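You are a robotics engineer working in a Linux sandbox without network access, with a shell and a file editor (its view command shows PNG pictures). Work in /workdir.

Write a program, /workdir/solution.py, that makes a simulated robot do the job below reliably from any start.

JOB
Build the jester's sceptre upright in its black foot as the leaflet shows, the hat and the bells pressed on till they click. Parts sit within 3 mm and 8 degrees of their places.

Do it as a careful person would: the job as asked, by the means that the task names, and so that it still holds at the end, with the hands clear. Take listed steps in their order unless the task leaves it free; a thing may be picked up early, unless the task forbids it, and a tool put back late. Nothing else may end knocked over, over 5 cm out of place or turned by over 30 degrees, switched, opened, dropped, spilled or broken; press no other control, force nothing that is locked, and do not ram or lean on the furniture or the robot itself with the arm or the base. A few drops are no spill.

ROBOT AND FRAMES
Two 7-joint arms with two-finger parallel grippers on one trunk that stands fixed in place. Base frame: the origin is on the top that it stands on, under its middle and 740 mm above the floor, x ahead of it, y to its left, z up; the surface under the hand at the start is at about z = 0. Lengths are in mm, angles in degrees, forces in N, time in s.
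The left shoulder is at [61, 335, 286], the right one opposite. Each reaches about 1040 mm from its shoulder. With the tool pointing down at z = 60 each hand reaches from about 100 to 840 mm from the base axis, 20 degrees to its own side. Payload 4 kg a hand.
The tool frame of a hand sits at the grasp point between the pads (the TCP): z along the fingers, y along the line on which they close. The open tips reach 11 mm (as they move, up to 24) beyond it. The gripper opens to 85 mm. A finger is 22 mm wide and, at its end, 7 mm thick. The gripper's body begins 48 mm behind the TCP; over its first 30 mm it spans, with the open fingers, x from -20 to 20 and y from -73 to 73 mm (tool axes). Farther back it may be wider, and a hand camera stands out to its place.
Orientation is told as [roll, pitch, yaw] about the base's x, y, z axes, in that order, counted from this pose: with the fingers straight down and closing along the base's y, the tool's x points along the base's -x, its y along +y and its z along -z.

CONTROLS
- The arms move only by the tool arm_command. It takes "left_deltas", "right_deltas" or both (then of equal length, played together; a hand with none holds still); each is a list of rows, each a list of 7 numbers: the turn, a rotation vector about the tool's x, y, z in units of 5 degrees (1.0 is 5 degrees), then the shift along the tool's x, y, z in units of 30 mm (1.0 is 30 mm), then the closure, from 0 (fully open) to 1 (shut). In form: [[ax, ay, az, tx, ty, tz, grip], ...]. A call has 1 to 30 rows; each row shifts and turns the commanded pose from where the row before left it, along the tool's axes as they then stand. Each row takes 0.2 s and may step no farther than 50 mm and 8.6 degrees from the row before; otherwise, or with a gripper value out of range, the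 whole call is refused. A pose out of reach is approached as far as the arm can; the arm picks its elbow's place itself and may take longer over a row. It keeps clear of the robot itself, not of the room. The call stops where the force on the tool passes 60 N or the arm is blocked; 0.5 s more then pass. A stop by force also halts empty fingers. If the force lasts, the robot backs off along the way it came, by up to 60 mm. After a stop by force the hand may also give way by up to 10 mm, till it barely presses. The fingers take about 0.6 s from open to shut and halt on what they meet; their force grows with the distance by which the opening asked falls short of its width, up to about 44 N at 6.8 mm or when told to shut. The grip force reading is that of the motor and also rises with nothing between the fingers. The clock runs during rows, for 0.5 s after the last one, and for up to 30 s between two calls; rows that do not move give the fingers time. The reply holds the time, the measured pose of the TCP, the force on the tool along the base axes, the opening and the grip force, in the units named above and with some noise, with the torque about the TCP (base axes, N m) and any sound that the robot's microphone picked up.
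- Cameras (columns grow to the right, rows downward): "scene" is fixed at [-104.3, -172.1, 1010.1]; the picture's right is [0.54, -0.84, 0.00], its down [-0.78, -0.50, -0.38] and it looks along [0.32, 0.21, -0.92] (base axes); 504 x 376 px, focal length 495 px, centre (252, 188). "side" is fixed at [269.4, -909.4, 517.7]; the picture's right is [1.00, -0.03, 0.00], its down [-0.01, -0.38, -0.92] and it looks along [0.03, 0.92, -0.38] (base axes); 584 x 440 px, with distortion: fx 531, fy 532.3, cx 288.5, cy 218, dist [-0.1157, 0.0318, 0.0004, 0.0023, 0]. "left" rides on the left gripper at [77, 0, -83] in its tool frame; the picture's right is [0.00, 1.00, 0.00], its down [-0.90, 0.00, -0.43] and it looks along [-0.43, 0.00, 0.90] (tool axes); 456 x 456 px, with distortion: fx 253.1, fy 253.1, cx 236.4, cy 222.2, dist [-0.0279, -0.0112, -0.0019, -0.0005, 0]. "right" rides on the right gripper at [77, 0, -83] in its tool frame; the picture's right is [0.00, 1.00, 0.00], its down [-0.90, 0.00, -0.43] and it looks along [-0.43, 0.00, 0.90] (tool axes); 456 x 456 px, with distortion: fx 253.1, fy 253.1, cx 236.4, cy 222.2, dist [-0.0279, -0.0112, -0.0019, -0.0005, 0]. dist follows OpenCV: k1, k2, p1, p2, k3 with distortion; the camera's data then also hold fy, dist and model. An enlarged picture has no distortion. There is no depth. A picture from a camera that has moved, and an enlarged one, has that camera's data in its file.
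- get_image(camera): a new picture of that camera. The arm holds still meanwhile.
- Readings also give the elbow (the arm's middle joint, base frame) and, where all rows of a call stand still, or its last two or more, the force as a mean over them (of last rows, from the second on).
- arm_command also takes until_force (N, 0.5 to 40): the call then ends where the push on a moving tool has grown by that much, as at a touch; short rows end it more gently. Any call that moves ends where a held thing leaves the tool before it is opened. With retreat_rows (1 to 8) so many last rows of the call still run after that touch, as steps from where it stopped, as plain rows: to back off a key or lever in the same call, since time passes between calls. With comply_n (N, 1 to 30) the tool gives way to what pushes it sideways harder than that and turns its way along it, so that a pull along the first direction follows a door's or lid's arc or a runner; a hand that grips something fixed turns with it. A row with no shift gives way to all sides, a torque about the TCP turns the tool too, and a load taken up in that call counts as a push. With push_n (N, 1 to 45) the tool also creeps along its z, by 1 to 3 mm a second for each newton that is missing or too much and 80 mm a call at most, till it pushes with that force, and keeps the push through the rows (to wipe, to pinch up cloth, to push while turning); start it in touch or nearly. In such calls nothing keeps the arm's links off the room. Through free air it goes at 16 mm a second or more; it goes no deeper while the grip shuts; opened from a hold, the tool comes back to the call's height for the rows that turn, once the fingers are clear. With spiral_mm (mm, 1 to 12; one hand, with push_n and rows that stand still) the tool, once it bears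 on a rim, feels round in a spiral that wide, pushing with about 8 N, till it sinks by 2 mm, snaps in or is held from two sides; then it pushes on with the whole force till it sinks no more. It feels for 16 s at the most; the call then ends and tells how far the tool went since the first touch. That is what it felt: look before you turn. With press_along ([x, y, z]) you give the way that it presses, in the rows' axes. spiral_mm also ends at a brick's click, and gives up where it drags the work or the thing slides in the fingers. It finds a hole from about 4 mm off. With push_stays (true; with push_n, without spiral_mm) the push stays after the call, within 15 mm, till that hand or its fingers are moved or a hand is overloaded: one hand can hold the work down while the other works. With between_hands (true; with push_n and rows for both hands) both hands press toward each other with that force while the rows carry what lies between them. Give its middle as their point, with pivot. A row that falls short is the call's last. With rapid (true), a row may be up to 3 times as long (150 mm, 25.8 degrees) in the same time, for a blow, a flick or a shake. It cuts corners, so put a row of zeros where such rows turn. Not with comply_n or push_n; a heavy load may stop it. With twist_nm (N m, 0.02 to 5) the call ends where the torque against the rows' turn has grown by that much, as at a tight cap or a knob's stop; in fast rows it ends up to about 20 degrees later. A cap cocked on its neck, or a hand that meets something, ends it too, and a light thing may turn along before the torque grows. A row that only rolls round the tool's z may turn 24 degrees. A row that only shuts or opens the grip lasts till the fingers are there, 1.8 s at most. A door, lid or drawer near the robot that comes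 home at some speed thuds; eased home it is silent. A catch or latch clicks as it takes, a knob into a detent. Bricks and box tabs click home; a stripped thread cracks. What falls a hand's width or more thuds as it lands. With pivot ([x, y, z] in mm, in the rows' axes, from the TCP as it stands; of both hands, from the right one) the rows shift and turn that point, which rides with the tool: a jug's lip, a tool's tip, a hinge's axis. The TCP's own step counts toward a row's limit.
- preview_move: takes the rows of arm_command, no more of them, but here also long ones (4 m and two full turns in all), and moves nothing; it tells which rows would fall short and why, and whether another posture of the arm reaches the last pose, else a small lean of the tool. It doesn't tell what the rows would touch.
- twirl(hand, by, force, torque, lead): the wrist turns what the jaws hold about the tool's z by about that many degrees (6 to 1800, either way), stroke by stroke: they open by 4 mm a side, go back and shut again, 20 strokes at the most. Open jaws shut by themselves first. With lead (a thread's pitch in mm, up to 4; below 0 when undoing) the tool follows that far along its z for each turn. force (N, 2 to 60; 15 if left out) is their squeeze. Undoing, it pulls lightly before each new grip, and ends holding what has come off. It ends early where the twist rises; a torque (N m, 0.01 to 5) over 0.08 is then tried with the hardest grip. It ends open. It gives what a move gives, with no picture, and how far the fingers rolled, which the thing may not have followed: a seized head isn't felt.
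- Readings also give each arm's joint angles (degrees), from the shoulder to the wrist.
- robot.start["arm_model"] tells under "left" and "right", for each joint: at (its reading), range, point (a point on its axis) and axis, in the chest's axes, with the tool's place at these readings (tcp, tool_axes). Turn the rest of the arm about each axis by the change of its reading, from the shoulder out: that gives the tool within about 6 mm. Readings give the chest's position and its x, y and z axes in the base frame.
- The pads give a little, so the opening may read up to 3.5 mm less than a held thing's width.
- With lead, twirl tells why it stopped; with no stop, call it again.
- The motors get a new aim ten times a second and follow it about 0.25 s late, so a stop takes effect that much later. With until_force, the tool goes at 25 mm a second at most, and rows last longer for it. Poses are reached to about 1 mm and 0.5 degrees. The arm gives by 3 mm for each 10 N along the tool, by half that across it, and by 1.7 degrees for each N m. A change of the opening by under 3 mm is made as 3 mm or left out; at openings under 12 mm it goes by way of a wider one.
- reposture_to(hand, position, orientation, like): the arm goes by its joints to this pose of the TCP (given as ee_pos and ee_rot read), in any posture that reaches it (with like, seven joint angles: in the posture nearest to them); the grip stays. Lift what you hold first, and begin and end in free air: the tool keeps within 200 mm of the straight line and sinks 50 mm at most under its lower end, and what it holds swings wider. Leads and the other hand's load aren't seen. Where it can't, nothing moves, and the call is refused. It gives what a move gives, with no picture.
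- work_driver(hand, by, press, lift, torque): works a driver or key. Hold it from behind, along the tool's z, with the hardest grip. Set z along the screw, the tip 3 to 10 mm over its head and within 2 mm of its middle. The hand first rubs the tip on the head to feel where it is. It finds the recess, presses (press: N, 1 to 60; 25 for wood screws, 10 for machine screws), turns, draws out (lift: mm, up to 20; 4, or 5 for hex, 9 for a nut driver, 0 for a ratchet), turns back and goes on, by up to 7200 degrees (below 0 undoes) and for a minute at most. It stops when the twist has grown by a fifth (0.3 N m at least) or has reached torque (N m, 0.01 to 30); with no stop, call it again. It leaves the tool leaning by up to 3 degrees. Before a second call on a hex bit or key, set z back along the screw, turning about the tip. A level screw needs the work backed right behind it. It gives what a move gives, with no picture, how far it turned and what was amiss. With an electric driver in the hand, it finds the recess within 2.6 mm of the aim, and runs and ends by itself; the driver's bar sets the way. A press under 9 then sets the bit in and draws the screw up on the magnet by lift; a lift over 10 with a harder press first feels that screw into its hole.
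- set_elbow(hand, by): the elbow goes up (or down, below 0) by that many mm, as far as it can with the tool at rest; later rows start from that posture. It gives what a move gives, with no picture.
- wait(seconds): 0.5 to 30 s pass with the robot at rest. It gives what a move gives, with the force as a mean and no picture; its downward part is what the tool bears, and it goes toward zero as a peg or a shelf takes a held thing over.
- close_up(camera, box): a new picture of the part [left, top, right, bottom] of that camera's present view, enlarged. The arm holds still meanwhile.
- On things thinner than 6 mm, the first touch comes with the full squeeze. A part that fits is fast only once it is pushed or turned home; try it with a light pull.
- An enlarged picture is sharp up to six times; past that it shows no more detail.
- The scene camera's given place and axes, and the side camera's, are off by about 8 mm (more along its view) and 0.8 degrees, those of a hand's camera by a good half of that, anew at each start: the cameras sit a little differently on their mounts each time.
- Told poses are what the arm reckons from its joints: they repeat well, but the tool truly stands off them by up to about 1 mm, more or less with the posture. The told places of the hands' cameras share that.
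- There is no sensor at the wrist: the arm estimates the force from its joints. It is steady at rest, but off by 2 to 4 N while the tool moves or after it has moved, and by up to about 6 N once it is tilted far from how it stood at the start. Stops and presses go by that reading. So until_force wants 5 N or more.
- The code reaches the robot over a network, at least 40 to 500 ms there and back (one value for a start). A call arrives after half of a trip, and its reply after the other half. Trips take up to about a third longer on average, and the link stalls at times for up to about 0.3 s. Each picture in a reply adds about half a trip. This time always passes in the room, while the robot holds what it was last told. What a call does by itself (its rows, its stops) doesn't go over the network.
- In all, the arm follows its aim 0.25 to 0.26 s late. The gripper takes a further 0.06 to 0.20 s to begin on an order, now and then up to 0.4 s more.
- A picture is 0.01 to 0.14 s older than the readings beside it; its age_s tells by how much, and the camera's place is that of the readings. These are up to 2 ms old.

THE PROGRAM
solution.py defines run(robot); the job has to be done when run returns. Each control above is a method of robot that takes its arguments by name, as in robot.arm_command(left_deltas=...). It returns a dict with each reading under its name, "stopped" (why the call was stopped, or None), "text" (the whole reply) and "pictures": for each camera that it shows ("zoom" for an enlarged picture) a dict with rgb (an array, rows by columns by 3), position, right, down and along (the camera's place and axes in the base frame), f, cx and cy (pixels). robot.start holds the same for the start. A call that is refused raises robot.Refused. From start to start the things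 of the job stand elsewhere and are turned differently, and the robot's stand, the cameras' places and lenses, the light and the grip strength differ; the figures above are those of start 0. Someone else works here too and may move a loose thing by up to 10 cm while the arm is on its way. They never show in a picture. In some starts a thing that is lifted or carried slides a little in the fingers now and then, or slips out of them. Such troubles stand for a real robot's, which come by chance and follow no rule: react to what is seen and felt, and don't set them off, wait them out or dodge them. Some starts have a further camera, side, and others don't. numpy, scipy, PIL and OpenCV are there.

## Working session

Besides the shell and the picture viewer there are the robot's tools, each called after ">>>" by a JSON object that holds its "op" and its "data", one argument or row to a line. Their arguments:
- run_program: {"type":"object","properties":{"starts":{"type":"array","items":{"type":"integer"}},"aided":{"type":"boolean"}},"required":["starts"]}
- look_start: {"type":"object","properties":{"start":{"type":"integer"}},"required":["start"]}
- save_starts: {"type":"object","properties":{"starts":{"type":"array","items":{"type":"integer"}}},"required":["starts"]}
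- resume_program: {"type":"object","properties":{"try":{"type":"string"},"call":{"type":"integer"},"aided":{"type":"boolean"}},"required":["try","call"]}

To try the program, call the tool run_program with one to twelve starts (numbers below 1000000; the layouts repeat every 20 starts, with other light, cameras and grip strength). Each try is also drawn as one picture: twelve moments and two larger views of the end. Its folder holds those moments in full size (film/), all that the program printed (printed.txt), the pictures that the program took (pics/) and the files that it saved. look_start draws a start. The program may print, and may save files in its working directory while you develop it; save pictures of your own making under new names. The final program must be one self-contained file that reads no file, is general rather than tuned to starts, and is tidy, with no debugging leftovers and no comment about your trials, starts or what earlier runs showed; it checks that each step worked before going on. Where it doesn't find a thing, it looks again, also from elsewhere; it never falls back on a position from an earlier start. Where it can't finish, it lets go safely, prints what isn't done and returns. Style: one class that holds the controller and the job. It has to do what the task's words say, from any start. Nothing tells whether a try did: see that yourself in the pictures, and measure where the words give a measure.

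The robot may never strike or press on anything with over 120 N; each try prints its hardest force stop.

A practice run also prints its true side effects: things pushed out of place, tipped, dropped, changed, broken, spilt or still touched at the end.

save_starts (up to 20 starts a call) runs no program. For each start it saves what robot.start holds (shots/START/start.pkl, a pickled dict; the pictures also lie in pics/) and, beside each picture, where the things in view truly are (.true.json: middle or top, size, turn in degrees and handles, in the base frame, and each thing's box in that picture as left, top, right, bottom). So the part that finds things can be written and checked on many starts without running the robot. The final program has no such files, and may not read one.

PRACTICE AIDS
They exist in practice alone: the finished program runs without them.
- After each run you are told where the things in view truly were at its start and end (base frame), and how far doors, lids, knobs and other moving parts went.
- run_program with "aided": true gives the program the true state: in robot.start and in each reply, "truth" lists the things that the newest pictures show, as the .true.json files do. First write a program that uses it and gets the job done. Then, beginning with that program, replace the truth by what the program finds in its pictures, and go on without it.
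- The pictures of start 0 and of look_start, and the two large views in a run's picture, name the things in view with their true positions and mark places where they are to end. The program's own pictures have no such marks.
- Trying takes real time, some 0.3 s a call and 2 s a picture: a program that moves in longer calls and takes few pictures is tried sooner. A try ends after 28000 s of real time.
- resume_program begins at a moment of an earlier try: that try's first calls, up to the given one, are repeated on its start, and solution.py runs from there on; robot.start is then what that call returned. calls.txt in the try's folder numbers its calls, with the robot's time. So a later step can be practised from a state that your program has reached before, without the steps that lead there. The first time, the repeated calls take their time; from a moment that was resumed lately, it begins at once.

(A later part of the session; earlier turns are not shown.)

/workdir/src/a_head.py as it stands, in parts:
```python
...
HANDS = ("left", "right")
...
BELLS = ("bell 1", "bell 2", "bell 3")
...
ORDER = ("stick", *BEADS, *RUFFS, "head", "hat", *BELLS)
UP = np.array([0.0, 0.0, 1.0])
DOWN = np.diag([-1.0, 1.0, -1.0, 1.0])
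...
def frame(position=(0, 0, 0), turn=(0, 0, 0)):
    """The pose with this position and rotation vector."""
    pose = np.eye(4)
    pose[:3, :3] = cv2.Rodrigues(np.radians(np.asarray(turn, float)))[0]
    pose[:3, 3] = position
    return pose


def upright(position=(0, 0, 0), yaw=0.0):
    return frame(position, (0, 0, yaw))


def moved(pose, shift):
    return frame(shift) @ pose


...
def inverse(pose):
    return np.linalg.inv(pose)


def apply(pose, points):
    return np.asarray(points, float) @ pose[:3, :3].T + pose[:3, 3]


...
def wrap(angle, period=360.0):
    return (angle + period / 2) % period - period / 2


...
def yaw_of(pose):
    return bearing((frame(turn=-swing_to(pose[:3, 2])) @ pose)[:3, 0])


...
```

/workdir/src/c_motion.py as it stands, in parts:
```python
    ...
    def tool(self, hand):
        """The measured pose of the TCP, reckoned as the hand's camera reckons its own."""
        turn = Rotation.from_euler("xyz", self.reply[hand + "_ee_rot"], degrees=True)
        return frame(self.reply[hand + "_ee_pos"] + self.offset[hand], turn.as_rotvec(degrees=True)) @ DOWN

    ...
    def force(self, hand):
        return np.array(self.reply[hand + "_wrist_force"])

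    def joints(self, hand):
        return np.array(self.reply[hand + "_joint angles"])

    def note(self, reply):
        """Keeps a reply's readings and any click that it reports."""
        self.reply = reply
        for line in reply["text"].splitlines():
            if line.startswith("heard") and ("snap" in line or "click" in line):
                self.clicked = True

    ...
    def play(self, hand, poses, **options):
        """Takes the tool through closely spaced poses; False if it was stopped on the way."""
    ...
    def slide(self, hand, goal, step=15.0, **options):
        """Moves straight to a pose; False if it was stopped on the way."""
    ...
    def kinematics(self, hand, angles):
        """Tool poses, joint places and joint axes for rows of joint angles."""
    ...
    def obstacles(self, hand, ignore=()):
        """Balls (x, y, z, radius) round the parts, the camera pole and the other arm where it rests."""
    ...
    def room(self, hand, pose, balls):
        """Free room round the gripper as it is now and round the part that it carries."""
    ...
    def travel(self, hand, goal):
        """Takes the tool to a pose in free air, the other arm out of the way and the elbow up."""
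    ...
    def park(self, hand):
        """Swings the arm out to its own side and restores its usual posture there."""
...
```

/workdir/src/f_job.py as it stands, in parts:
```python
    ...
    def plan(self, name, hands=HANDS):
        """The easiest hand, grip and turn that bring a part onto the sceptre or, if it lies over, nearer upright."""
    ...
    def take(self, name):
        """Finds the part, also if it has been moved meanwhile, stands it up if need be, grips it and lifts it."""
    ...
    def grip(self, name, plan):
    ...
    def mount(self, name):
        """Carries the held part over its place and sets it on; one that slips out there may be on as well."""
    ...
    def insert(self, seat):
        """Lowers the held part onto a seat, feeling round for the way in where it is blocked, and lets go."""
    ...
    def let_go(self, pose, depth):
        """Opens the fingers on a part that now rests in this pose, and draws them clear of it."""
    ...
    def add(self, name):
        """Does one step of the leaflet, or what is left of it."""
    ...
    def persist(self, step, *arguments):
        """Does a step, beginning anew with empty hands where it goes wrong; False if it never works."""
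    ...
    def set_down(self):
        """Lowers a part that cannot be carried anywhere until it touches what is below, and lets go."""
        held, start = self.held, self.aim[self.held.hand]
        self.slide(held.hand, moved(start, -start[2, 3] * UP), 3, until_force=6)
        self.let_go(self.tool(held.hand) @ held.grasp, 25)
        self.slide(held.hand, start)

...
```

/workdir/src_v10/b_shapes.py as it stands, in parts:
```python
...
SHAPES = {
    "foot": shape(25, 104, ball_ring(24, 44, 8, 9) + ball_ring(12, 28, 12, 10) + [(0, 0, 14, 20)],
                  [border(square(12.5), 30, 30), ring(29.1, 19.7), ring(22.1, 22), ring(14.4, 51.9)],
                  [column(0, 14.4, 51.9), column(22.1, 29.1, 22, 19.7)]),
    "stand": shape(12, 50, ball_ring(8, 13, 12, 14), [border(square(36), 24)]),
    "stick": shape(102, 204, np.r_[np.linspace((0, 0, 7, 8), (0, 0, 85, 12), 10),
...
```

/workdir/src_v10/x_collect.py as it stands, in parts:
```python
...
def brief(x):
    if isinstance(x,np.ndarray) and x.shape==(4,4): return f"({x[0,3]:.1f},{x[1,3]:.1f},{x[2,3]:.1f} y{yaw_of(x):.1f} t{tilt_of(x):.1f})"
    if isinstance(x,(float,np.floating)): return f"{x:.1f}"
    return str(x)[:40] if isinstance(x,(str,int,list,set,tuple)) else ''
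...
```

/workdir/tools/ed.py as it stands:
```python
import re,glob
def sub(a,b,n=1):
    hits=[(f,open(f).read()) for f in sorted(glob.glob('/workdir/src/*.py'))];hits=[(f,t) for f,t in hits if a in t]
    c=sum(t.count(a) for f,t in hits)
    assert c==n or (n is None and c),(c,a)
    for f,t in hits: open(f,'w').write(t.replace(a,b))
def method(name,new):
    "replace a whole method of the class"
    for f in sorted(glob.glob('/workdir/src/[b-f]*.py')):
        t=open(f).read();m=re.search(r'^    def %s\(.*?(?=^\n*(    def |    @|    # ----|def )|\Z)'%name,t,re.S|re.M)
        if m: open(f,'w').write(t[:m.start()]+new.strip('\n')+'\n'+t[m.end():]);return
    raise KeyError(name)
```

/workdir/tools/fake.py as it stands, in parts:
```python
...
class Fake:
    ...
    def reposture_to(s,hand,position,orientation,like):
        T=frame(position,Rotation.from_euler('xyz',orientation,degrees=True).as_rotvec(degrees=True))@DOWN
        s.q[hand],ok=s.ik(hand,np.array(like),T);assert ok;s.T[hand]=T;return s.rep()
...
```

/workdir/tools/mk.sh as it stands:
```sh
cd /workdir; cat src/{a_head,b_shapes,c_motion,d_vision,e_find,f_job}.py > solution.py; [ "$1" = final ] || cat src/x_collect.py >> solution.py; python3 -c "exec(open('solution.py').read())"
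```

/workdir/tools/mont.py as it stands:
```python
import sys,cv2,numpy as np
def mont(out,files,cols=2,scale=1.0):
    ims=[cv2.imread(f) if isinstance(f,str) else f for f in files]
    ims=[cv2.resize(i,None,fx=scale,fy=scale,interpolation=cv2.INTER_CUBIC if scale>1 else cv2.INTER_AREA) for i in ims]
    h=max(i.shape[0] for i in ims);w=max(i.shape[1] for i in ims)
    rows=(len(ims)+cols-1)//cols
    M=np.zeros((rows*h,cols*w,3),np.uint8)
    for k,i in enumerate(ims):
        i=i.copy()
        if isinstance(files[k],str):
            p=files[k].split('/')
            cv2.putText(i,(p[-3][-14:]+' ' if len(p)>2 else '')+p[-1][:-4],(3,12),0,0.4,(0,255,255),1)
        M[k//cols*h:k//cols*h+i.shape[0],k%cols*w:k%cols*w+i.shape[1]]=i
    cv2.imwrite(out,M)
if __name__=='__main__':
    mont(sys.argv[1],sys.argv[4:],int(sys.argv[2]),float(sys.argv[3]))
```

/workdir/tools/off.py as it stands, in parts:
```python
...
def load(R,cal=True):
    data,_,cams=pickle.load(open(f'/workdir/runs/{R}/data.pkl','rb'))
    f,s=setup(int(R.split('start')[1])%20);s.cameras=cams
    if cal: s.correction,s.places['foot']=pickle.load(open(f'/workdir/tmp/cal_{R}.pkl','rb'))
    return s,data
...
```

>>> {"op": "resume_program", "data": {
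  "try": "044_start162",
  "call": 443,
  "aided": true
}}

```text
start 162: the program ran to its end; ended at 707 s after 26 calls; force stops 0; side effects: js bell1 is still touched; picture: runs/046_start162/film.png
truly, at the start (base frame, mm): striped stick middle [418.0, -235.0, 117.0], turned -90.0 degrees; green bead middle [332.0, 165.0, 19.0], turned 49.0 degrees; yellow bead middle [284.0, 84.0, 19.0], turned -127.0 degrees; red bead middle [277.0, 177.0, 19.0], turned -67.0 degrees; large lilac ruff middle [408.0, 90.0, 23.0], turned -90.0 degrees; small pink ruff middle [398.0, 180.0, 23.0], turned -90.0 degrees; jester head middle [422.0, -31.0, 30.0], turned 175.0 degrees; jester hat middle [388.0, -135.0, 36.0], turned -90.0 degrees; gold bell middle [346.0, -118.0, 19.0], turned -133.0 degrees; gold bell middle [271.0, -203.0, 19.0], turned 160.0 degrees; gold bell middle [360.0, -216.0, 19.0], turned 24.0 degrees; sceptre leaflet middle [610.0, -49.0, 133.0], turned -86.0 degrees; sceptre work board middle [343.0, -20.0, 18.0], turned -90.0 degrees; iron foot middle [298.0, -20.0, 26.0], turned -90.0 degrees; teal painting t-shirt middle [570.0, -514.0, 36.0], its own corners (two of the hem, then the upper outer ends) [[649.0, -509.0, 5.0], [577.0, -518.0, 5.0], [521.0, -416.0, 5.0], [625.0, -591.0, 5.0]], the middle of its top edge [486.0, -491.0, 9.0], 20% lying open; shirt basket middle [573.0, -505.0, 45.0], turned 90.0 degrees
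truly, at the end (base frame, mm): striped stick middle [298.0, -20.0, 123.0], turned -90.0 degrees; large lilac ruff middle [298.0, -20.0, 162.0], turned -90.0 degrees; jester head middle [298.0, -20.0, 191.0], turned -89.0 degrees; jester hat middle [298.0, -20.0, 237.0], turned -88.0 degrees; gold bell middle [346.0, -118.0, 19.0], turned -133.0 degrees; gold bell middle [271.0, -203.0, 79.0], turned 160.0 degrees; gold bell middle [298.0, -20.0, 264.0], turned 24.0 degrees; iron foot middle [298.0, -20.0, 26.0], turned -90.0 degrees; sceptre work board middle [343.0, -20.0, 18.0], turned -90.0 degrees; folded teal t-shirt middle [313.0, -555.0, 31.0], turned -89.0 degrees; folded teal t-shirt middle [323.0, -551.0, 10.0], turned -91.0 degrees; red tape gun middle [187.0, -786.0, 29.0], turned 10.0 degrees; sceptre leaflet middle [610.0, -49.0, 133.0], turned -86.0 degrees; shirt basket middle [573.0, -505.0, 45.0], turned 90.0 degrees; teal painting t-shirt middle [570.0, -514.0, 36.0], its own corners (two of the hem, then the upper outer ends) [[649.0, -509.0, 5.0], [577.0, -518.0, 5.0], [521.0, -416.0, 5.0], [625.0, -591.0, 5.0]], the middle of its top edge [486.0, -491.0, 9.0], 20% lying open
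asked 0 gap 16.5 2.4 t 684.6
lifted 16.5 None 687.2
16.5 None 689.5 [ 270. -202.  119.]
16.5 None 691.8 [ 270. -202.   98.]
16.5 None 694.1 [ 270. -203.  118.]
16.5 None 696.4 [ 270. -202.   97.]
16.5 None 698.7 [ 270. -203.  118.]
16.5 None 701.0 [ 270. -203.   98.]
None [[271.0, -204.0, 79.0]]
None [[271.0, -203.0, 79.0]]
None [[271.0, -203.0, 79.0]]
None [[271.0, -203.0, 79.0]]
None [[271.0, -203.0, 79.0]]
None [[271.0, -203.0, 79.0]]
None [[271.0, -203.0, 79.0]]
None [[271.0, -203.0, 79.0]]
```

```bash
cd /workdir && export OMP_NUM_THREADS=1 OPENBLAS_NUM_THREADS=1 && python3 - <<'E'
import sys;sys.path.insert(0,'tools')
from ed import sub,method
sub('''[(100, -np.inf, -np.inf), (np.inf, -330, 115)]''','''[(111, -np.inf, -np.inf), (np.inf, -332, 97)]''')
sub('''[(-150, -635, -np.inf), (100, -430, 50)]''','''[(-148, -632, -np.inf), (98, -434, 46)]''')
sub('''ways += [(0, 7), (0, -7)]''','''ways += [(0, 7), (0, -7), (8, 7), (-8, -7)]''')
sub('''(10 - abs(aside)) * sine''','''(10 + aside * np.sign(lean)) * sine''')
E
cat > tmp/mc2.py <<'E'
exec(open('/workdir/tools/off.py').read())
s,data=load('044_start162',False);s.places=dict(data[100][4]);s.board=apply(s.places['foot'],(45,0,-11));s.built=list(ORDER[:9]);s.upset={'bell 2'}
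for h in HANDS: s.park(h)
s.at_work='right'
for o in [(-81,-689),(100,-337),(105,-444),(0,-427),(125,-325),(-160,-520),(-20,-640),(60,-400)]:
    s.places['bell 2']=upright(s.board+(*o,0))
    try: p=s.plan('bell 2');print(o,p.hand,round(p.cost),brief(p.grip@DOWN))
    except RuntimeError as e: print(o,e)
E
python3 tmp/mc2.py
cat > tmp/code8.txt <<'E'
s.built=list(ORDER[:9]);s.finished=list(s.built);s.at_work='right';del s.places['bell 2'];s.upset.add('bell 2')
print(s.persist(s.add,'bell 2'))
s.persist(s.draw_back)
E
python3 tools/resume.py 044_162 100 < tmp/code8.txt
```

```text
(-81, -689) right 12 (261.2,-708.9,26.2 y90.0 t0.0)
(100, -337) right 98 (435.4,-355.1,26.2 y165.0 t0.0)
(105, -444) no hand can take the bell 2 where it is
(0, -427) no hand can take the bell 2 where it is
(125, -325) no hand can take the bell 2 where it is
(-160, -520) no hand can take the bell 2 where it is
(-20, -640) right 79 (322.2,-669.8,27.4 y90.0 t8.0)
(60, -400) no hand can take the bell 2 where it is
```

>>> {"op": "resume_program", "data": {
  "try": "041_start162",
  "call": 432,
  "aided": true
}}

```text
start 162: the program ran to its end; ended at 1206 s after 340 calls; force stops 0; side effects: none; picture: runs/047_start162/film.png
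truly, at the start (base frame, mm): striped stick middle [418.0, -235.0, 117.0], turned -90.0 degrees; green bead middle [332.0, 165.0, 19.0], turned 49.0 degrees; yellow bead middle [284.0, 84.0, 19.0], turned -127.0 degrees; red bead middle [277.0, 177.0, 19.0], turned -67.0 degrees; large lilac ruff middle [408.0, 90.0, 23.0], turned -90.0 degrees; small pink ruff middle [398.0, 180.0, 23.0], turned -90.0 degrees; jester head middle [422.0, -31.0, 30.0], turned 175.0 degrees; jester hat middle [388.0, -135.0, 36.0], turned -90.0 degrees; gold bell middle [346.0, -118.0, 19.0], turned -133.0 degrees; gold bell middle [271.0, -203.0, 19.0], turned 160.0 degrees; gold bell middle [360.0, -216.0, 19.0], turned 24.0 degrees; sceptre leaflet middle [610.0, -49.0, 133.0], turned -86.0 degrees; sceptre work board middle [343.0, -20.0, 18.0], turned -90.0 degrees; iron foot middle [298.0, -20.0, 26.0], turned -90.0 degrees; teal painting t-shirt middle [570.0, -514.0, 36.0], its own corners (two of the hem, then the upper outer ends) [[649.0, -509.0, 5.0], [577.0, -518.0, 5.0], [521.0, -416.0, 5.0], [625.0, -591.0, 5.0]], the middle of its top edge [486.0, -491.0, 9.0], 20% lying open; shirt basket middle [573.0, -505.0, 45.0], turned 90.0 degrees
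truly, at the end (base frame, mm): striped stick middle [298.0, -20.0, 123.0], turned -90.0 degrees; green bead middle [298.0, -20.0, 119.0], turned 51.0 degrees; yellow bead middle [297.0, -20.0, 134.0], turned -123.0 degrees; red bead middle [297.0, -20.0, 150.0], turned -70.0 degrees; large lilac ruff middle [298.0, -20.0, 162.0], turned -89.0 degrees; small pink ruff middle [297.0, -20.0, 169.0], turned -89.0 degrees; jester head middle [298.0, -20.0, 191.0], turned -88.0 degrees; jester hat middle [298.0, -20.0, 237.0], turned -89.0 degrees; gold bell middle [346.0, -118.0, 19.0], turned -133.0 degrees; gold bell middle [298.0, -20.0, 264.0], turned 161.0 degrees; gold bell middle [297.0, 20.0, 259.0], turned 105.0 degrees; folded teal t-shirt middle [313.0, -555.0, 31.0], turned -89.0 degrees; folded teal t-shirt middle [323.0, -551.0, 10.0], turned -91.0 degrees; red tape gun middle [187.0, -786.0, 29.0], turned 10.0 degrees
True
```

```bash
cd /workdir && export OMP_NUM_THREADS=1 OPENBLAS_NUM_THREADS=1 && grep "FAIL\|!\|grip \|locate\|let_go\|survey" runs/047_start162/log.txt | cut -c1-150 | head -40; python3 - <<'E'
import sys;sys.path.insert(0,'tools')
from ed import sub,method
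sub('''(98, -434, 46)]''','''(98, -434, 37)]''')
E
python3 tmp/mc2.py
cat > tmp/code9.txt <<'E'
s.held.turn=60;s.built=list(ORDER[:7]);s.finished=list(s.built)
print(s.joints('left'))
s.mount('hat');print(s.joints('left'))
print(s.persist(s.add,'hat'))
s.take('bell 1');s.slide(s.held.hand,moved(s.aim[s.held.hand],100*UP))
s.set_down();print(s.persist(s.draw_back))
E
python3 tools/resume.py 044_163 81 < tmp/code9.txt
```

```text
  survey #3 right ['bell 2']
    locate bell 2 0 (151.7,-154.1,-0.0 y0.0 t0.0) err [-1.5 -0.4 -0.3] y0 T132
  grip #62 bell 2  right 56 48 [199.  62.  29. -16.   0. -90.]
  let_go #74 (277.3,175.7,17.7 y49.7 t75.2) 25 (276.8,176.4,22.7 y49.8 t75.4) 16.7
    locate bell 2 14 (265.5,185.3,11.0 y0.0 t0.0) err [-0.4 -1.1 -0.3] y0 T132
  grip #101 bell 2  right 41 21 [555.  68.  38.   0.   0. -45.]
  let_go #110 (278.4,177.5,17.6 y25.6 t74.2) 25 (278.1,178.4,20.5 y25.5 t74.3) 16.7
    locate bell 2 21 (263.3,184.4,11.0 y-0.0 t0.0) err [ 0.6  0.1 -0.3] y-0 T132
  grip #137 bell 2  right 38 -15 [553.  68.  38.   0.   0. -15.]
  let_go #147 (278.0,176.8,17.5 y-14.6 t73.6) 25 (278.5,177.6,20.6 y-14.4 t73.7) 16.7
    locate bell 2 28 (264.6,183.4,11.0 y0.0 t0.0) err [-0.2 -0.9 -0.3] y0 T132
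  grip #173 bell 2  right 38 0 [553.  68.  39.   0.   0. -30.]
  let_go #187 (278.0,176.7,17.5 y0.0 t73.8) 25 (278.3,177.1,20.8 y0.4 t73.6) 16.7
    locate bell 2 35 (263.2,183.7,11.0 y0.0 t0.0) err [-0.7 -0.6 -1.4] y0 T138
  grip #213 bell 2  right 45 20 [553.  68.  39.   0.   0. -45.]
  let_go #226 (278.3,177.0,18.3 y29.4 t80.1) 25 (278.3,176.9,21.2 y29.6 t80.2) 16.7
    locate bell 2 42 (273.4,180.5,11.0 y0.0 t0.0) err [ 0.9 -0.7 -0.9] y0 T78
  grip #252 bell 2  right 49 -1 [553.  67.  39.   0.   0. -30.]
  let_go #266 (274.3,179.3,12.9 y-3.4 t19.3) 25 (274.3,179.6,16.1 y-3.6 t19.2) 16.5
  grip #292 bell 2  right 5 15 [ 554.   67.   37.    0.    0. -120.]
  let_go #315 (296.8,20.0,251.4 y15.1 t0.0) 4.0 (296.8,20.3,252.8 y14.9 t0.1) 16.7
   ! 335 arm_command heard: snap
(-81, -689) right 12 (261.2,-708.9,26.2 y90.0 t0.0)
(100, -337) right 98 (435.4,-355.1,26.2 y165.0 t0.0)
(105, -444) no hand can take the bell 2 where it is
(0, -427) right 89 (342.2,-436.9,27.4 y-90.0 t8.0)
(125, -325) no hand can take the bell 2 where it is
(-160, -520) right 126 (182.2,-539.9,26.2 y-0.0 t0.0)
(-20, -640) right 67 (322.2,-669.8,27.4 y90.0 t8.0)
(60, -400) right 61 (402.2,-419.9,26.2 y-165.0 t0.0)
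```

>>> {"op": "resume_program", "data": {
  "try": "041_start163",
  "call": 332,
  "aided": true
}}

```text
start 163: the program crashed; ended at 460 s after 8 calls; force stops 0; side effects: js hat is still touched; picture: runs/048_start163/film.png
truly, at the start (base frame, mm): striped stick middle [418.0, -185.0, 117.0], turned -90.0 degrees; green bead middle [340.0, 113.0, 19.0], turned 179.0 degrees; yellow bead middle [262.0, 138.0, 19.0], turned -103.0 degrees; red bead middle [341.0, 167.0, 19.0], turned -90.0 degrees; large lilac ruff middle [408.0, 140.0, 23.0], turned -90.0 degrees; small pink ruff middle [398.0, 230.0, 23.0], turned -90.0 degrees; jester head middle [402.0, -9.0, 30.0], turned -30.0 degrees; jester hat middle [258.0, -170.0, 23.0], turned 172.0 degrees; gold bell middle [377.0, -74.0, 19.0], turned 124.0 degrees; gold bell middle [417.0, -140.0, 19.0], turned -165.0 degrees; gold bell middle [340.0, -180.0, 19.0], turned 97.0 degrees; sceptre leaflet middle [606.0, -14.0, 133.0], turned -86.0 degrees; sceptre work board middle [343.0, 30.0, 18.0], turned -90.0 degrees; iron foot middle [298.0, 30.0, 26.0], turned -90.0 degrees; teal painting t-shirt middle [570.0, -464.0, 36.0], its own corners (two of the hem, then the upper outer ends) [[649.0, -460.0, 5.0], [577.0, -468.0, 5.0], [521.0, -366.0, 5.0], [625.0, -541.0, 5.0]], the middle of its top edge [486.0, -441.0, 9.0], 20% lying open; shirt basket middle [573.0, -455.0, 45.0], turned 90.0 degrees
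truly, at the end (base frame, mm): striped stick middle [298.0, 30.0, 123.0], turned -90.0 degrees; green bead middle [298.0, 30.0, 119.0], turned -174.0 degrees; yellow bead middle [298.0, 30.0, 134.0], turned -109.0 degrees; red bead middle [298.0, 30.0, 150.0], turned -84.0 degrees; large lilac ruff middle [298.0, 30.0, 162.0], turned -89.0 degrees; small pink ruff middle [298.0, 30.0, 169.0], turned -90.0 degrees; jester head middle [298.0, 30.0, 191.0], turned -91.0 degrees; jester hat middle [474.0, 810.0, 432.0], turned -74.0 degrees; gold bell middle [377.0, -74.0, 19.0], turned 124.0 degrees; gold bell middle [417.0, -140.0, 19.0], turned -165.0 degrees; gold bell middle [340.0, -180.0, 19.0], turned 97.0 degrees; red tape gun middle [187.0, -736.0, 29.0], turned 10.0 degrees; folded teal t-shirt middle [313.0, -505.0, 31.0], turned -89.0 degrees; folded teal t-shirt middle [323.0, -501.0, 10.0], turned -91.0 degrees; brown carton left top flap middle [278.0, -910.0, 8.0], turned to 0.0 degrees (shut 90.0, open 0.0)
truly, parts that move: brown carton left top flap turns from 90 (shut) to 0 (open) degrees: 0 at the start, 0 to 0 on the way, 0 at the end
[   5.8   19.7   84.5   90.7  160.6  -87.6 -125.9]
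Traceback (most recent call last):
  File "solution.py", line 1682, in run
    s.mount('hat');print(s.joints('left'))
    ~~~~~~~^^^^^^^
  File "solution.py", line 1350, in mount
    self.measure_sceptre(held.hand, name, goal if tilt_of(goal @ DOWN) < 45 else None)
    ~~~~~~~~~~~~~~~~~~~~^^^^^^^^^^^^^^^^^^^^^^^^^^^^^^^^^^^^^^^^^^^^^^^^^^^^^^^^^^^^^^
  File "solution.py", line 1658, in f
    try: r=getattr(SceptreBuilder,k)(s,*a)
           ~~~~~~~~~~~~~~~~~~~~~~~~~^^^^^^
  File "solution.py", line 1334, in measure_sceptre
    self.look_at(hand, apply(pose, SHAPES[seen].middle), away * UP + aside, span, like)
    ~~~~~~~~~~~~^^^^^^^^^^^^^^^^^^^^^^^^^^^^^^^^^^^^^^^^^^^^^^^^^^^^^^^^^^^^^^^^^^^^^^^
  File "solution.py", line 791, in look_at
    self.travel(hand, self.easiest(hand, poses, costs))
    ~~~~~~~~~~~^^^^^^^^^^^^^^^^^^^^^^^^^^^^^^^^^^^^^^^^
  File "solution.py", line 679, in travel
    raise RuntimeError(f"the {hand} hand {reason}")
RuntimeError: the left hand finds no clear way
```

```bash
cd /workdir; cat runs/048_start163/calls.txt | tail -9 | paste - - -; for n in bell "[a-z]* bead" head; do echo $n; grep -h "locate $n" runs/*/log.txt | grep -o "T[0-9]*$" | sort | uniq -c | sort -k2.2n | awk '{printf "%s:%s ",$2,$1}'; echo; done; grep -h -A4 "let_go.* 25 (" runs/0{1,2,3}*/log.txt | grep "let_go\|locate" | sed 's/err.*T/T/' | cut -c1-110 | head -50
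cat > tmp/code9.txt <<'E'
hand='left';posture=np.array([-55,10,0,90,0,80,30.])
def go(angles):
    pose=s.kinematics(hand,angles[None])[0][0]
    turn = Rotation.from_matrix((pose @ DOWN)[:3, :3]).as_euler("xyz", degrees=True)
    try: s.note(r.reposture_to(hand=hand, position=pose[:3, 3].tolist(), orientation=turn.tolist(),like=angles.tolist()));print('ok',angles.round(),s.joints(hand),brief(s.tool(hand)@DOWN),s.reply['stopped']);return True
    except r.Refused as e: print('refused',angles.round(),e)
start=s.joints(hand)
for j in (-46,-25,25,50,80):
    go(start+(posture-start)*(j-start[5])/(80-start[5]))
E
python3 tools/resume.py 044_163 81 < tmp/code9.txt
```

```text
331 449.4 s arm_command	332 451.4 s arm_command	333 452.4 s wait
334 452.5 s get_image	335 452.6 s get_image	336 452.7 s close_up
337 455.9 s preview_move	338 457.1 s arm_command	339 460.3 s reposture_to
bell
T138:1 T167:1 T169:1 T44:1 T94:1 T136:2 T61:2 T100:3 T164:3 T78:3 T124:4 T152:4 T132:6 T103:7 T120:11 T0:172 
pics runs shots solution.py src src_v1 src_v10 src_v2 src_v3 src_v4 src_v5 src_v6 src_v7 src_v8 src_v9 src_v9b start0 tmp tools bead
T104:1 T57:3 T180:6 T0:168 
head
T180:1 T84:1 T96:1 T0:60 
  let_go #284 (176.9,104.2,10.7 y0.0 t0.0) 25 (175.9,103.1,16.9 y0.1 t0.2) 25.7
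    locate green bead 58 (174.9,108.7,11.0 y0.0 t0.0) T0
  let_go #266 (396.2,128.4,19.3 y-0.2 t0.0) 25 (396.3,129.1,20.2 y0.1 t0.2) 42.3
  let_go #183 (335.9,165.9,16.4 y-0.1 t0.0) 25 (336.4,166.4,18.5 y0.1 t0.1) 26.0
  let_go #243 (279.5,206.8,16.5 y30.8 t65.0) 25 (279.6,206.1,21.2 y31.0 t65.0) 16.8
    locate bell 1 47 (264.3,211.4,11.0 y0.0 t0.0) T120
  let_go #289 (279.1,206.3,16.2 y12.9 t61.9) 25 (279.6,206.8,19.3 y13.2 t61.7) 16.8
    locate bell 1 54 (273.9,205.6,11.0 y0.0 t0.0) T61
  let_go #325 (273.7,208.2,12.6 y-25.5 t7.5) 25 (273.8,208.8,15.6 y-25.6 t7.4) 16.8
  let_go #1687 (279.0,206.0,16.5 y-162.2 t64.7) 25 (280.0,204.2,20.0 y-161.8 t64.9) 16.8
  let_go #1725 (273.9,208.6,12.5 y0.8 t4.6) 25 (273.4,209.4,15.7 y0.7 t4.5) 16.8
  let_go #567 (305.5,-303.0,10.8 y0.0 t0.0) 25 (305.8,-303.1,8.2 y-0.2 t0.4) 13.3
    locate bell 2 126 (315.9,-300.9,11.0 y0.0 t0.0) T136
  let_go #609 (278.0,76.9,18.0 y78.5 t77.9) 25 (278.6,77.6,22.1 y78.3 t77.8) 16.6
    locate bell 2 133 (273.9,79.5,11.0 y0.0 t0.0) T78
  let_go #643 (273.7,78.0,12.9 y-14.5 t19.9) 25 (274.1,78.1,16.7 y-14.2 t19.7) 16.3
  let_go #787 (254.7,-300.3,10.8 y-0.0 t4.7) 25 (255.0,-300.7,10.1 y-0.0 t4.9) 13.3
    locate bell 3 168 (258.6,-290.2,11.0 y0.0 t0.0) T44
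  let_go #825 (271.5,79.0,12.5 y-44.8 t0.6) 25 (273.5,77.8,14.9 y-45.3 t0.6) 16.3
  let_go #605 (263.1,-210.8,21.9 y-26.2 t109.9) 25 (264.6,-211.3,26.1 y-26.0 t109.9) 16.4
    locate bell 2 132 (269.2,-212.5,11.0 y0.0 t0.0) T103
  let_go #639 (273.4,-209.5,14.4 y-138.5 t43.7) 25 (273.4,-210.0,18.4 y-138.5 t43.5) 16.8
  let_go #675 (269.5,-212.5,12.5 y0.3 t0.4) 25 (269.1,-212.9,16.1 y0.1 t0.5) 16.8
  let_go #749 (263.3,-212.3,22.7 y-33.5 t117.3) 25 (263.1,-211.8,26.6 y-33.5 t117.4) 16.8
    locate bell 2 161 (254.1,-213.3,11.0 y0.0 t0.0) T152
  let_go #788 (262.7,-210.8,19.8 y-151.6 t92.2) 25 (262.4,-210.6,24.6 y-151.5 t92.2) 16.4
    locate bell 2 168 (268.9,-211.5,11.0 y0.0 t0.0) T103
  let_go #835 (264.5,-211.7,14.6 y-8.3 t46.0) 25 (264.8,-210.0,18.7 y-8.1 t46.0) 16.4
  let_go #875 (269.6,-212.2,12.5 y-13.5 t1.9) 25 (269.1,-212.3,15.7 y-13.2 t2.0) 16.4
  let_go #76 (266.5,224.2,21.8 y33.6 t109.5) 25 (266.7,224.6,25.6 y33.4 t109.7) 16.3
    locate bell 3 13 (263.9,230.8,11.0 y0.0 t0.0) 
  let_go #116 (266.7,226.5,14.5 y16.2 t44.3) 25 (266.7,227.9,17.8 y16.3 t44.4) 16.8
  let_go #153 (263.4,230.1,12.5 y-0.8 t1.2) 25 (263.5,229.9,15.4 y-0.8 t1.1) 16.3
  let_go #411 (341.8,-252.7,10.8 y0.0 t0.0) 25 (341.8,-253.2,10.6 y0.0 t0.0) 16.8
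  let_go #450 (262.1,134.2,22.7 y-74.2 t117.4) 25 (262.3,135.1,27.5 y-73.9 t117.5) 16.8
  let_go #485 (268.6,132.8,12.5 y-17.3 t3.4) 25 (268.8,132.6,15.1 y-17.4 t3.6) 16.4
  let_go #416 (283.5,235.8,15.8 y78.1 t24.9) 25 (283.6,236.2,16.4 y78.1 t24.9) 43.2
  let_go #713 (281.1,233.2,16.7 y-158.5 t66.5) 25 (282.0,234.2,20.0 y-158.4 t66.5) 16.8
    locate bell 3 149 (283.0,240.6,11.0 y0.0 t0.0) T61
  let_go #755 (275.3,235.7,12.5 y17.2 t4.7) 25 (275.7,236.3,16.0 y17.0 t4.4) 16.3
  let_go #577 (217.9,180.9,14.5 y136.0 t44.5) 25 (217.9,181.7,20.0 y135.7 t44.4) 16.6
  let_go #622 (214.1,184.1,12.5 y1.8 t4.4) 25 (215.3,184.2,15.0 y1.8 t4.7) 16.6
  let_go #455 (209.6,-146.7,10.8 y0.0 t0.0) 25 (210.2,-147.0,10.3 y0.1 t0.0) 16.8
  let_go #74 (266.5,77.7,20.1 y-19.9 t95.1) 25 (266.8,76.9,25.3 y-19.8 t95.2) 16.7
    locate bell 2 15 (282.3,76.1,11.0 y-0.0 t0.0) T136
  let_go #114 (279.7,78.4,18.0 y103.6 t77.9) 25 (279.7,78.5,21.4 y103.6 t77.8) 16.7
    locate bell 2 22 (274.3,80.5,11.0 y0.0 t0.0) T78
  let_go #149 (275.2,79.4,12.9 y-14.7 t18.6) 25 (275.9,79.0,16.8 y-14.7 t18.7) 16.5
  let_go #82 (278.0,177.0,21.6 y62.6 t107.9) 25 (278.3,177.7,25.4 y62.6 t107.9) 16.5
    locate bell 2 17 (274.8,183.1,11.0 y0.0 t0.0) T103
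```

>>> {"op": "resume_program", "data": {
  "try": "041_start163",
  "call": 332,
  "aided": true
}}

```text
start 163: the program ran to its end; ended at 458 s after 8 calls; force stops 0; side effects: js hat is still touched; picture: runs/049_start163/film.png
truly, at the start (base frame, mm): striped stick middle [418.0, -185.0, 117.0], turned -90.0 degrees; green bead middle [340.0, 113.0, 19.0], turned 179.0 degrees; yellow bead middle [262.0, 138.0, 19.0], turned -103.0 degrees; red bead middle [341.0, 167.0, 19.0], turned -90.0 degrees; large lilac ruff middle [408.0, 140.0, 23.0], turned -90.0 degrees; small pink ruff middle [398.0, 230.0, 23.0], turned -90.0 degrees; jester head middle [402.0, -9.0, 30.0], turned -30.0 degrees; jester hat middle [258.0, -170.0, 23.0], turned 172.0 degrees; gold bell middle [377.0, -74.0, 19.0], turned 124.0 degrees; gold bell middle [417.0, -140.0, 19.0], turned -165.0 degrees; gold bell middle [340.0, -180.0, 19.0], turned 97.0 degrees; sceptre leaflet middle [606.0, -14.0, 133.0], turned -86.0 degrees; sceptre work board middle [343.0, 30.0, 18.0], turned -90.0 degrees; iron foot middle [298.0, 30.0, 26.0], turned -90.0 degrees; teal painting t-shirt middle [570.0, -464.0, 36.0], its own corners (two of the hem, then the upper outer ends) [[649.0, -460.0, 5.0], [577.0, -468.0, 5.0], [521.0, -366.0, 5.0], [625.0, -541.0, 5.0]], the middle of its top edge [486.0, -441.0, 9.0], 20% lying open; shirt basket middle [573.0, -455.0, 45.0], turned 90.0 degrees
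truly, at the end (base frame, mm): striped stick middle [298.0, 30.0, 123.0], turned -90.0 degrees; green bead middle [298.0, 30.0, 119.0], turned -174.0 degrees; yellow bead middle [298.0, 30.0, 134.0], turned -109.0 degrees; red bead middle [298.0, 30.0, 150.0], turned -84.0 degrees; large lilac ruff middle [298.0, 30.0, 162.0], turned -89.0 degrees; small pink ruff middle [298.0, 30.0, 169.0], turned -90.0 degrees; jester head middle [298.0, 30.0, 191.0], turned -91.0 degrees; jester hat middle [477.0, 892.0, 514.0], turned -56.0 degrees; gold bell middle [377.0, -74.0, 19.0], turned 124.0 degrees; gold bell middle [417.0, -140.0, 19.0], turned -165.0 degrees; gold bell middle [340.0, -180.0, 19.0], turned 97.0 degrees; red tape gun middle [187.0, -736.0, 29.0], turned 10.0 degrees; folded teal t-shirt middle [313.0, -505.0, 31.0], turned -89.0 degrees; folded teal t-shirt middle [323.0, -501.0, 10.0], turned -91.0 degrees; brown carton left top flap middle [278.0, -910.0, 8.0], turned to 0.0 degrees (shut 90.0, open 0.0)
truly, parts that move: brown carton left top flap turns from 90 (shut) to 0 (open) degrees: 0 at the start, 0 to 0 on the way, 0 at the end
ok [ -9.  17.  64.  91. 121. -46. -87.] [ -9.3  17.4  63.6  90.3 121.  -46.1 -87.4] (480.0,796.9,449.6 y-178.0 t52.0) None
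ok [-17.  16.  53.  90. 101. -25. -68.] [-16.4  16.2  53.7  90.5 100.1 -25.2 -67.5] (481.3,875.8,532.2 y-172.8 t71.2) None
refused [-35.  13.  28.  90.  53.  25. -21.] it found no way there; nothing moved
refused [-44.  12.  15.  90.  29.  50.   2.] it found no way there; nothing moved
refused [-55.  10.   0.  90.   0.  80.  30.] it found no way there; nothing moved
```

```bash
cd /workdir && cat > tmp/code9.txt <<'E'
hand='left';posture=np.array([-55,10,0,90,0,80,30.])
def go(angles):
    pose=s.kinematics(hand,angles[None])[0][0]
    turn = Rotation.from_matrix((pose @ DOWN)[:3, :3]).as_euler("xyz", degrees=True)
    try: s.note(r.reposture_to(hand=hand, position=pose[:3, 3].tolist(), orientation=turn.tolist(),like=angles.tolist()));print('ok',angles.round(),s.joints(hand),brief(s.tool(hand)@DOWN),s.reply['stopped']);s.aim[hand]=s.tool(hand);return True
    except r.Refused as e: print('refused',angles.round(),e)
q=s.joints(hand)
for share in (.25,.5,.75,1):
    a=s.joints(hand);b=q+(posture-q)*share
    P=s.kinematics(hand,np.linspace(a,b,12))[0]
    ok=s.play(hand,list(P));print(ok,b.round(),s.joints(hand),brief(s.tool(hand)@DOWN),s.reply['stopped'],s.force(hand))
    if not ok: break
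go(posture)
E
python3 tools/resume.py 044_163 81 < tmp/code9.txt
```

```text
(no output)
```

>>> {"op": "resume_program", "data": {
  "try": "041_start163",
  "call": 332,
  "aided": true
}}

```text
start 163: the program ran to its end; ended at 466 s after 8 calls; force stops 0; side effects: js hat is still touched; picture: runs/050_start163/film.png
truly, at the start (base frame, mm): striped stick middle [418.0, -185.0, 117.0], turned -90.0 degrees; green bead middle [340.0, 113.0, 19.0], turned 179.0 degrees; yellow bead middle [262.0, 138.0, 19.0], turned -103.0 degrees; red bead middle [341.0, 167.0, 19.0], turned -90.0 degrees; large lilac ruff middle [408.0, 140.0, 23.0], turned -90.0 degrees; small pink ruff middle [398.0, 230.0, 23.0], turned -90.0 degrees; jester head middle [402.0, -9.0, 30.0], turned -30.0 degrees; jester hat middle [258.0, -170.0, 23.0], turned 172.0 degrees; gold bell middle [377.0, -74.0, 19.0], turned 124.0 degrees; gold bell middle [417.0, -140.0, 19.0], turned -165.0 degrees; gold bell middle [340.0, -180.0, 19.0], turned 97.0 degrees; sceptre leaflet middle [606.0, -14.0, 133.0], turned -86.0 degrees; sceptre work board middle [343.0, 30.0, 18.0], turned -90.0 degrees; iron foot middle [298.0, 30.0, 26.0], turned -90.0 degrees; teal painting t-shirt middle [570.0, -464.0, 36.0], its own corners (two of the hem, then the upper outer ends) [[649.0, -460.0, 5.0], [577.0, -468.0, 5.0], [521.0, -366.0, 5.0], [625.0, -541.0, 5.0]], the middle of its top edge [486.0, -441.0, 9.0], 20% lying open; shirt basket middle [573.0, -455.0, 45.0], turned 90.0 degrees
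truly, at the end (base frame, mm): striped stick middle [298.0, 30.0, 123.0], turned -90.0 degrees; green bead middle [298.0, 30.0, 119.0], turned -174.0 degrees; yellow bead middle [298.0, 30.0, 134.0], turned -109.0 degrees; red bead middle [298.0, 30.0, 150.0], turned -84.0 degrees; large lilac ruff middle [298.0, 30.0, 162.0], turned -89.0 degrees; small pink ruff middle [298.0, 30.0, 169.0], turned -90.0 degrees; jester head middle [298.0, 30.0, 191.0], turned -91.0 degrees; jester hat middle [263.0, 635.0, 322.0], turned -66.0 degrees; gold bell middle [377.0, -74.0, 19.0], turned 124.0 degrees; gold bell middle [417.0, -140.0, 19.0], turned -165.0 degrees; gold bell middle [340.0, -180.0, 19.0], turned 97.0 degrees; red tape gun middle [187.0, -736.0, 29.0], turned 10.0 degrees; folded teal t-shirt middle [313.0, -505.0, 31.0], turned -89.0 degrees; folded teal t-shirt middle [323.0, -501.0, 10.0], turned -91.0 degrees; brown carton left top flap middle [278.0, -910.0, 8.0], turned to 0.0 degrees (shut 90.0, open 0.0)
truly, parts that move: brown carton left top flap turns from 90 (shut) to 0 (open) degrees: 0 at the start, 0 to 0 on the way, 0 at the end
True [ -9.  17.  63.  91. 120. -46. -87.] [ -9.1  17.4  64.4  90.6 119.6 -46.4 -86.3] (478.9,798.3,452.2 y-177.8 t52.7) None [0.4 0.3 0.1]
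True [-25.  15.  42.  90.  80.  -4. -48.] [-13.3  18.2  59.8  90.8  82.  -10.7 -54.2] (413.8,938.2,568.2 y-157.9 t78.9) None [ 0.7 -0.6  1.1]
True [-40.  12.  21.  90.  40.  38.  -9.] [-40.6  12.3  20.5  90.2  39.9  37.9  -8.4] (263.6,910.1,449.3 y-135.9 t53.8) None [0.  1.4 1.9]
True [-55.  10.   0.  90.   0.  80.  30.] [-47.3   9.7   9.3  90.4  -1.6  79.8  31.8] (281.1,641.9,336.4 y-155.0 t0.1) None [ 1.  -0.1  0.7]
ok [-55.  10.   0.  90.   0.  80.  30.] [-53.5   9.8   1.7  90.2  -0.2  79.8  30.2] (281.3,642.0,336.3 y-155.0 t0.2) None
```

```bash
cd /workdir && export OMP_NUM_THREADS=1 OPENBLAS_NUM_THREADS=1 && python3 - <<'E'
import sys;sys.path.insert(0,'tools')
from ed import sub,method
sub('''            with suppress(self.robot.Refused):
                self.reposture(hand, home, posture)
''','''            self.reposture(hand, home, posture)
''')
method('reposture','''
    def reposture(self, hand, goal, posture):
        """Brings the arm into this posture if it can; a wrist that is bent backward is first swung over."""
        if self.joints(hand)[5] < 0:
            swing = list(self.kinematics(hand, np.linspace(self.joints(hand), posture, 90))[0])
            balls = self.obstacles(hand)
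            if all(self.room(hand, pose, balls) > 20 for pose in swing) and not self.play(hand, swing):
                self.at_work = hand
                raise RuntimeError(f"the {hand} wrist cannot swing over")
        with suppress(self.robot.Refused):
            self.note(self.robot.reposture_to(hand=hand, position=goal[:3, 3].tolist(), like=posture.tolist(),
                                              orientation=[0.0, 0.0, float(yaw_of(goal @ DOWN))]))
            self.aim[hand] = self.tool(hand)
''')
method('righted','''
    def righted(name, pose, grip):
        """A part about the origin, rolled toward upright with this grip.

        The stick goes all the way, others by a step, a bell to a tilt at which it does not roll back.
        """
        axis, hole = grip[:3, 1], pose[:3, 2]
        angle = np.degrees(np.arctan2(axis @ np.cross(hole, UP), hole[2]))
        tilt = 0 if name == "stick" else max(abs(angle) - 60, 0)
        if name in BELLS:
            tilt = min(steady for steady in BELL_FACETS if steady > tilt - 4)
        return frame(turn=(angle - np.sign(angle) * tilt) * axis) @ moved(pose, -apply(pose, SHAPES[name].middle))
''')
sub('''PEG_LENGTH = 5.4
''','''PEG_LENGTH = 5.4
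BELL_FACETS = (0, 20, 45, 62, 79, 104, 124)
''')
sub('''        for _ in range(8):
            plan = self.plan(name, hands)''','''        for _ in range(10):
            plan = self.plan(name, hands)''')
E
cat > tmp/code9.txt <<'E'
s.held.turn=60;s.built=list(ORDER[:7]);s.finished=list(s.built)
try:
    s.mount('hat');print(s.joints('left'))
except RuntimeError as e: print(e)
print(s.persist(s.add,'hat'))
plan=s.plan;s.plan=lambda n,h: plan(n,['right'])
s.take('bell 1');s.plan=plan
rest=upright(s.board+(-81,-680,0));goal=moved(upright(yaw=90)@DOWN,rest[:3,3]+75*UP)
s.travel('right',goal);s.slide('right',moved(goal,-44*UP),3,until_force=6);s.let_go(rest,25)
del s.places['bell 1'];s.upset.add('bell 1');s.park('right')
print(s.persist(s.add,'bell 1'))
s.take('bell 2');s.slide(s.held.hand,moved(s.aim[s.held.hand],100*UP))
s.set_down();print(s.persist(s.draw_back))
E
python3 tools/resume.py 044_163 81 < tmp/code9.txt
```

```text
(no output)
```

>>> {"op": "resume_program", "data": {
  "try": "041_start163",
  "call": 332,
  "aided": true
}}

```text
start 163: the program ran to its end; ended at 981 s after 297 calls; force stops 0; side effects: none; picture: runs/051_start163/film.png
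truly, at the start (base frame, mm): striped stick middle [418.0, -185.0, 117.0], turned -90.0 degrees; green bead middle [340.0, 113.0, 19.0], turned 179.0 degrees; yellow bead middle [262.0, 138.0, 19.0], turned -103.0 degrees; red bead middle [341.0, 167.0, 19.0], turned -90.0 degrees; large lilac ruff middle [408.0, 140.0, 23.0], turned -90.0 degrees; small pink ruff middle [398.0, 230.0, 23.0], turned -90.0 degrees; jester head middle [402.0, -9.0, 30.0], turned -30.0 degrees; jester hat middle [258.0, -170.0, 23.0], turned 172.0 degrees; gold bell middle [377.0, -74.0, 19.0], turned 124.0 degrees; gold bell middle [417.0, -140.0, 19.0], turned -165.0 degrees; gold bell middle [340.0, -180.0, 19.0], turned 97.0 degrees; sceptre leaflet middle [606.0, -14.0, 133.0], turned -86.0 degrees; sceptre work board middle [343.0, 30.0, 18.0], turned -90.0 degrees; iron foot middle [298.0, 30.0, 26.0], turned -90.0 degrees; teal painting t-shirt middle [570.0, -464.0, 36.0], its own corners (two of the hem, then the upper outer ends) [[649.0, -460.0, 5.0], [577.0, -468.0, 5.0], [521.0, -366.0, 5.0], [625.0, -541.0, 5.0]], the middle of its top edge [486.0, -441.0, 9.0], 20% lying open; shirt basket middle [573.0, -455.0, 45.0], turned 90.0 degrees
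truly, at the end (base frame, mm): striped stick middle [298.0, 30.0, 123.0], turned -90.0 degrees; green bead middle [298.0, 30.0, 119.0], turned -174.0 degrees; yellow bead middle [298.0, 30.0, 134.0], turned -109.0 degrees; red bead middle [298.0, 30.0, 150.0], turned -84.0 degrees; large lilac ruff middle [298.0, 30.0, 162.0], turned -89.0 degrees; small pink ruff middle [298.0, 30.0, 169.0], turned -90.0 degrees; jester head middle [298.0, 31.0, 191.0], turned -90.0 degrees; jester hat middle [298.0, 30.0, 237.0], turned -90.0 degrees; gold bell middle [377.0, -74.0, 19.0], turned 124.0 degrees; gold bell middle [418.0, -140.0, 19.0], turned -165.0 degrees; gold bell middle [298.0, 30.0, 264.0], turned 95.0 degrees; red tape gun middle [187.0, -736.0, 29.0], turned 10.0 degrees; folded teal t-shirt middle [313.0, -505.0, 31.0], turned -89.0 degrees; folded teal t-shirt middle [323.0, -501.0, 10.0], turned -91.0 degrees; brown carton left top flap middle [278.0, -910.0, 8.0], turned to 0.0 degrees (shut 90.0, open 0.0); brown carton left wall middle [193.0, -910.0, 8.0], turned to 2.0 degrees (shut 90.0, open 0.0)
truly, parts that move: brown carton left top flap turns from 90 (shut) to 0 (open) degrees: 0 at the start, 0 to 0 on the way, 0 at the end; brown carton left wall turns from 90 (shut) to 0 (open) degrees: 2 at the start, 2 to 2 on the way, 2 at the end
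the left hand finds no clear way
True
True
True
```

```bash
cd /workdir && grep -v "^    fit" runs/051_start163/log.txt | cut -c1-150 | head -70; sed -n 336,356p runs/051_start163/calls.txt | paste - - -
```

```text
  measure_sceptre #4 left hat 
  park #4 left
  put_back #9
  park #10 left
  let_go #21 (253.3,-193.0,33.2 y-103.4 t113.3) 25 (251.9,-194.3,33.3 y-103.2 t113.2) 35.6
 add #23 hat
  examine #23 left hat (254.7,-177.4,45.4 y93.8 t146.5)
    locate hat 2 (252.5,-194.0,33.2 y-97.6 t113.5) err [-1.1 -0.1  0.4] y-2 T113
  park #32 left
  grip #55 hat  left 24 75 [548. -70.  48. -14.  -6.  83.]
  measure_sceptre #65 left hat 
  insert #68 (298.1,29.2,212.0 y75.0 t0.0)
  let_go #84 (298.1,29.2,212.0 y75.0 t0.0) 9.6 (299.4,30.0,215.4 y75.3 t0.1) 36.1
  inspect #86 hat
  park #86 left
  turn_back #94 hat 70.0
  inspect #108 hat
  turn_back #112 hat 4.0
  inspect #127 hat
  press #130 hat
   ! 140 arm_command heard: snap
  inspect #142 hat
  examine #146 right bell 1 (340.3,-179.4,37.2 y-105.0 t180.0)
  park #146 left
  grip #156 bell 1  right 5 0 [319.  28.  37.   0.   0. 105.]
  let_go #164 (262.7,-649.1,-0.0 y0.0 t0.0) 25 (261.5,-649.1,4.0 y-15.2 t0.3) 16.8
  park #166 right
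  put_back #168
 add #168 bell 1
  survey #168 right ['bell 1']
    locate bell 1 32 (263.5,-650.0,-0.0 y0.0 t0.0) err [ 1.5 -1.  -0.5] y0 T0
  examine #211 right bell 1 (263.5,-650.0,26.2 y-90.0 t180.0)
  grip #236 bell 1  right 1 15 [378. -58.  26.   0.   0.  90.]
  measure_sceptre #242 right bell 1 (297.7,30.4,281.7 y89.3 t179.7)
  insert #245 (298.2,30.4,256.2 y15.0 t0.0)
  let_go #256 (298.2,30.4,256.2 y15.0 t0.0) 3.5 (298.8,31.0,258.1 y14.9 t0.5) 16.3
  inspect #258 bell 1
  press #259 bell 1
   ! 271 arm_command heard: snap
  inspect #273 bell 1
  examine #275 right bell 2 (418.1,-139.2,37.2 y90.0 t180.0)
  grip #282 bell 2  right 0 0 [405.  28.  37.   0.   0. -90.]
  let_go #290 (418.3,-139.4,10.9 y0.0 t0.0) 25 (418.3,-139.4,10.9 y0.0 t0.0) 16.8
  put_back #293
  park #293 right
real 524
336 452.7 s close_up	337 455.7 s preview_move	338 456.9 s arm_command
339 463.4 s arm_command	340 470.1 s arm_command	341 476.7 s arm_command
342 478.5 s wait	343 478.6 s preview_move	344 479.8 s arm_command
345 486.5 s arm_command	346 493.1 s arm_command	347 499.6 s arm_command
348 499.8 s preview_move	349 499.9 s preview_move	350 506.5 s arm_command
351 508.9 s arm_command	352 510.8 s set_elbow	353 514.3 s arm_command
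354 515.5 s arm_command	355 518.0 s arm_command	356 518.5 s preview_move
```

```bash
cd /workdir && export OMP_NUM_THREADS=1 OPENBLAS_NUM_THREADS=1 && python3 - <<'E'
import sys;sys.path.insert(0,'tools')
from ed import sub,method
sub('''        if np.abs(self.joints(hand) - posture).max() > 25:
            self.reposture(hand, home, posture)
''','''        if self.joints(hand)[5] < 0:
            self.swing_wrist_over(hand, posture)
        if np.abs(self.joints(hand) - posture).max() > 25:
            with suppress(self.robot.Refused):
                self.note(self.robot.reposture_to(hand=hand, position=home[:3, 3].tolist(), like=posture.tolist(),
                                                  orientation=[0.0, 0.0, float(wrap(polar[1, 5]))]))
                self.aim[hand] = self.tool(hand)
''')
method('reposture','''
    def swing_wrist_over(self, hand, posture):
        """Leads a wrist that is bent backward through straight and on toward this posture, as far as there is room."""
        for _ in range(30):
            start = self.joints(hand)
            if start[5] > 60:
                return
            end = start + (posture - start) * 14 / (posture[5] - start[5])
            swing = self.kinematics(hand, np.linspace(start, end, int(np.abs(end - start).sum() / 8) + 2))[0]
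            poses = list(self.tool(hand) @ inverse(swing[0]) @ swing[1:])
            if self.room(hand, poses[-1], self.obstacles(hand)) < 20 or not self.play(hand, poses):
                return
''')
E
cat > tmp/code9.txt <<'E'
s.held.turn=60;s.built=list(ORDER[:7]);s.finished=list(s.built)
play=s.play
s.play=lambda h,p,**k:(play(h,p,**k),print(len(p),s.joints(h),brief(s.tool(h)@DOWN)))[0]
s.park('left');s.play=play;print(s.joints('left'))
try:
    s.mount('hat');print(s.joints('left'))
except RuntimeError as e: print(e)
print(s.persist(s.add,'hat'),s.persist(s.draw_back))
E
python3 tools/resume.py 044_163 81 < tmp/code9.txt
```

```text
(no output)
```

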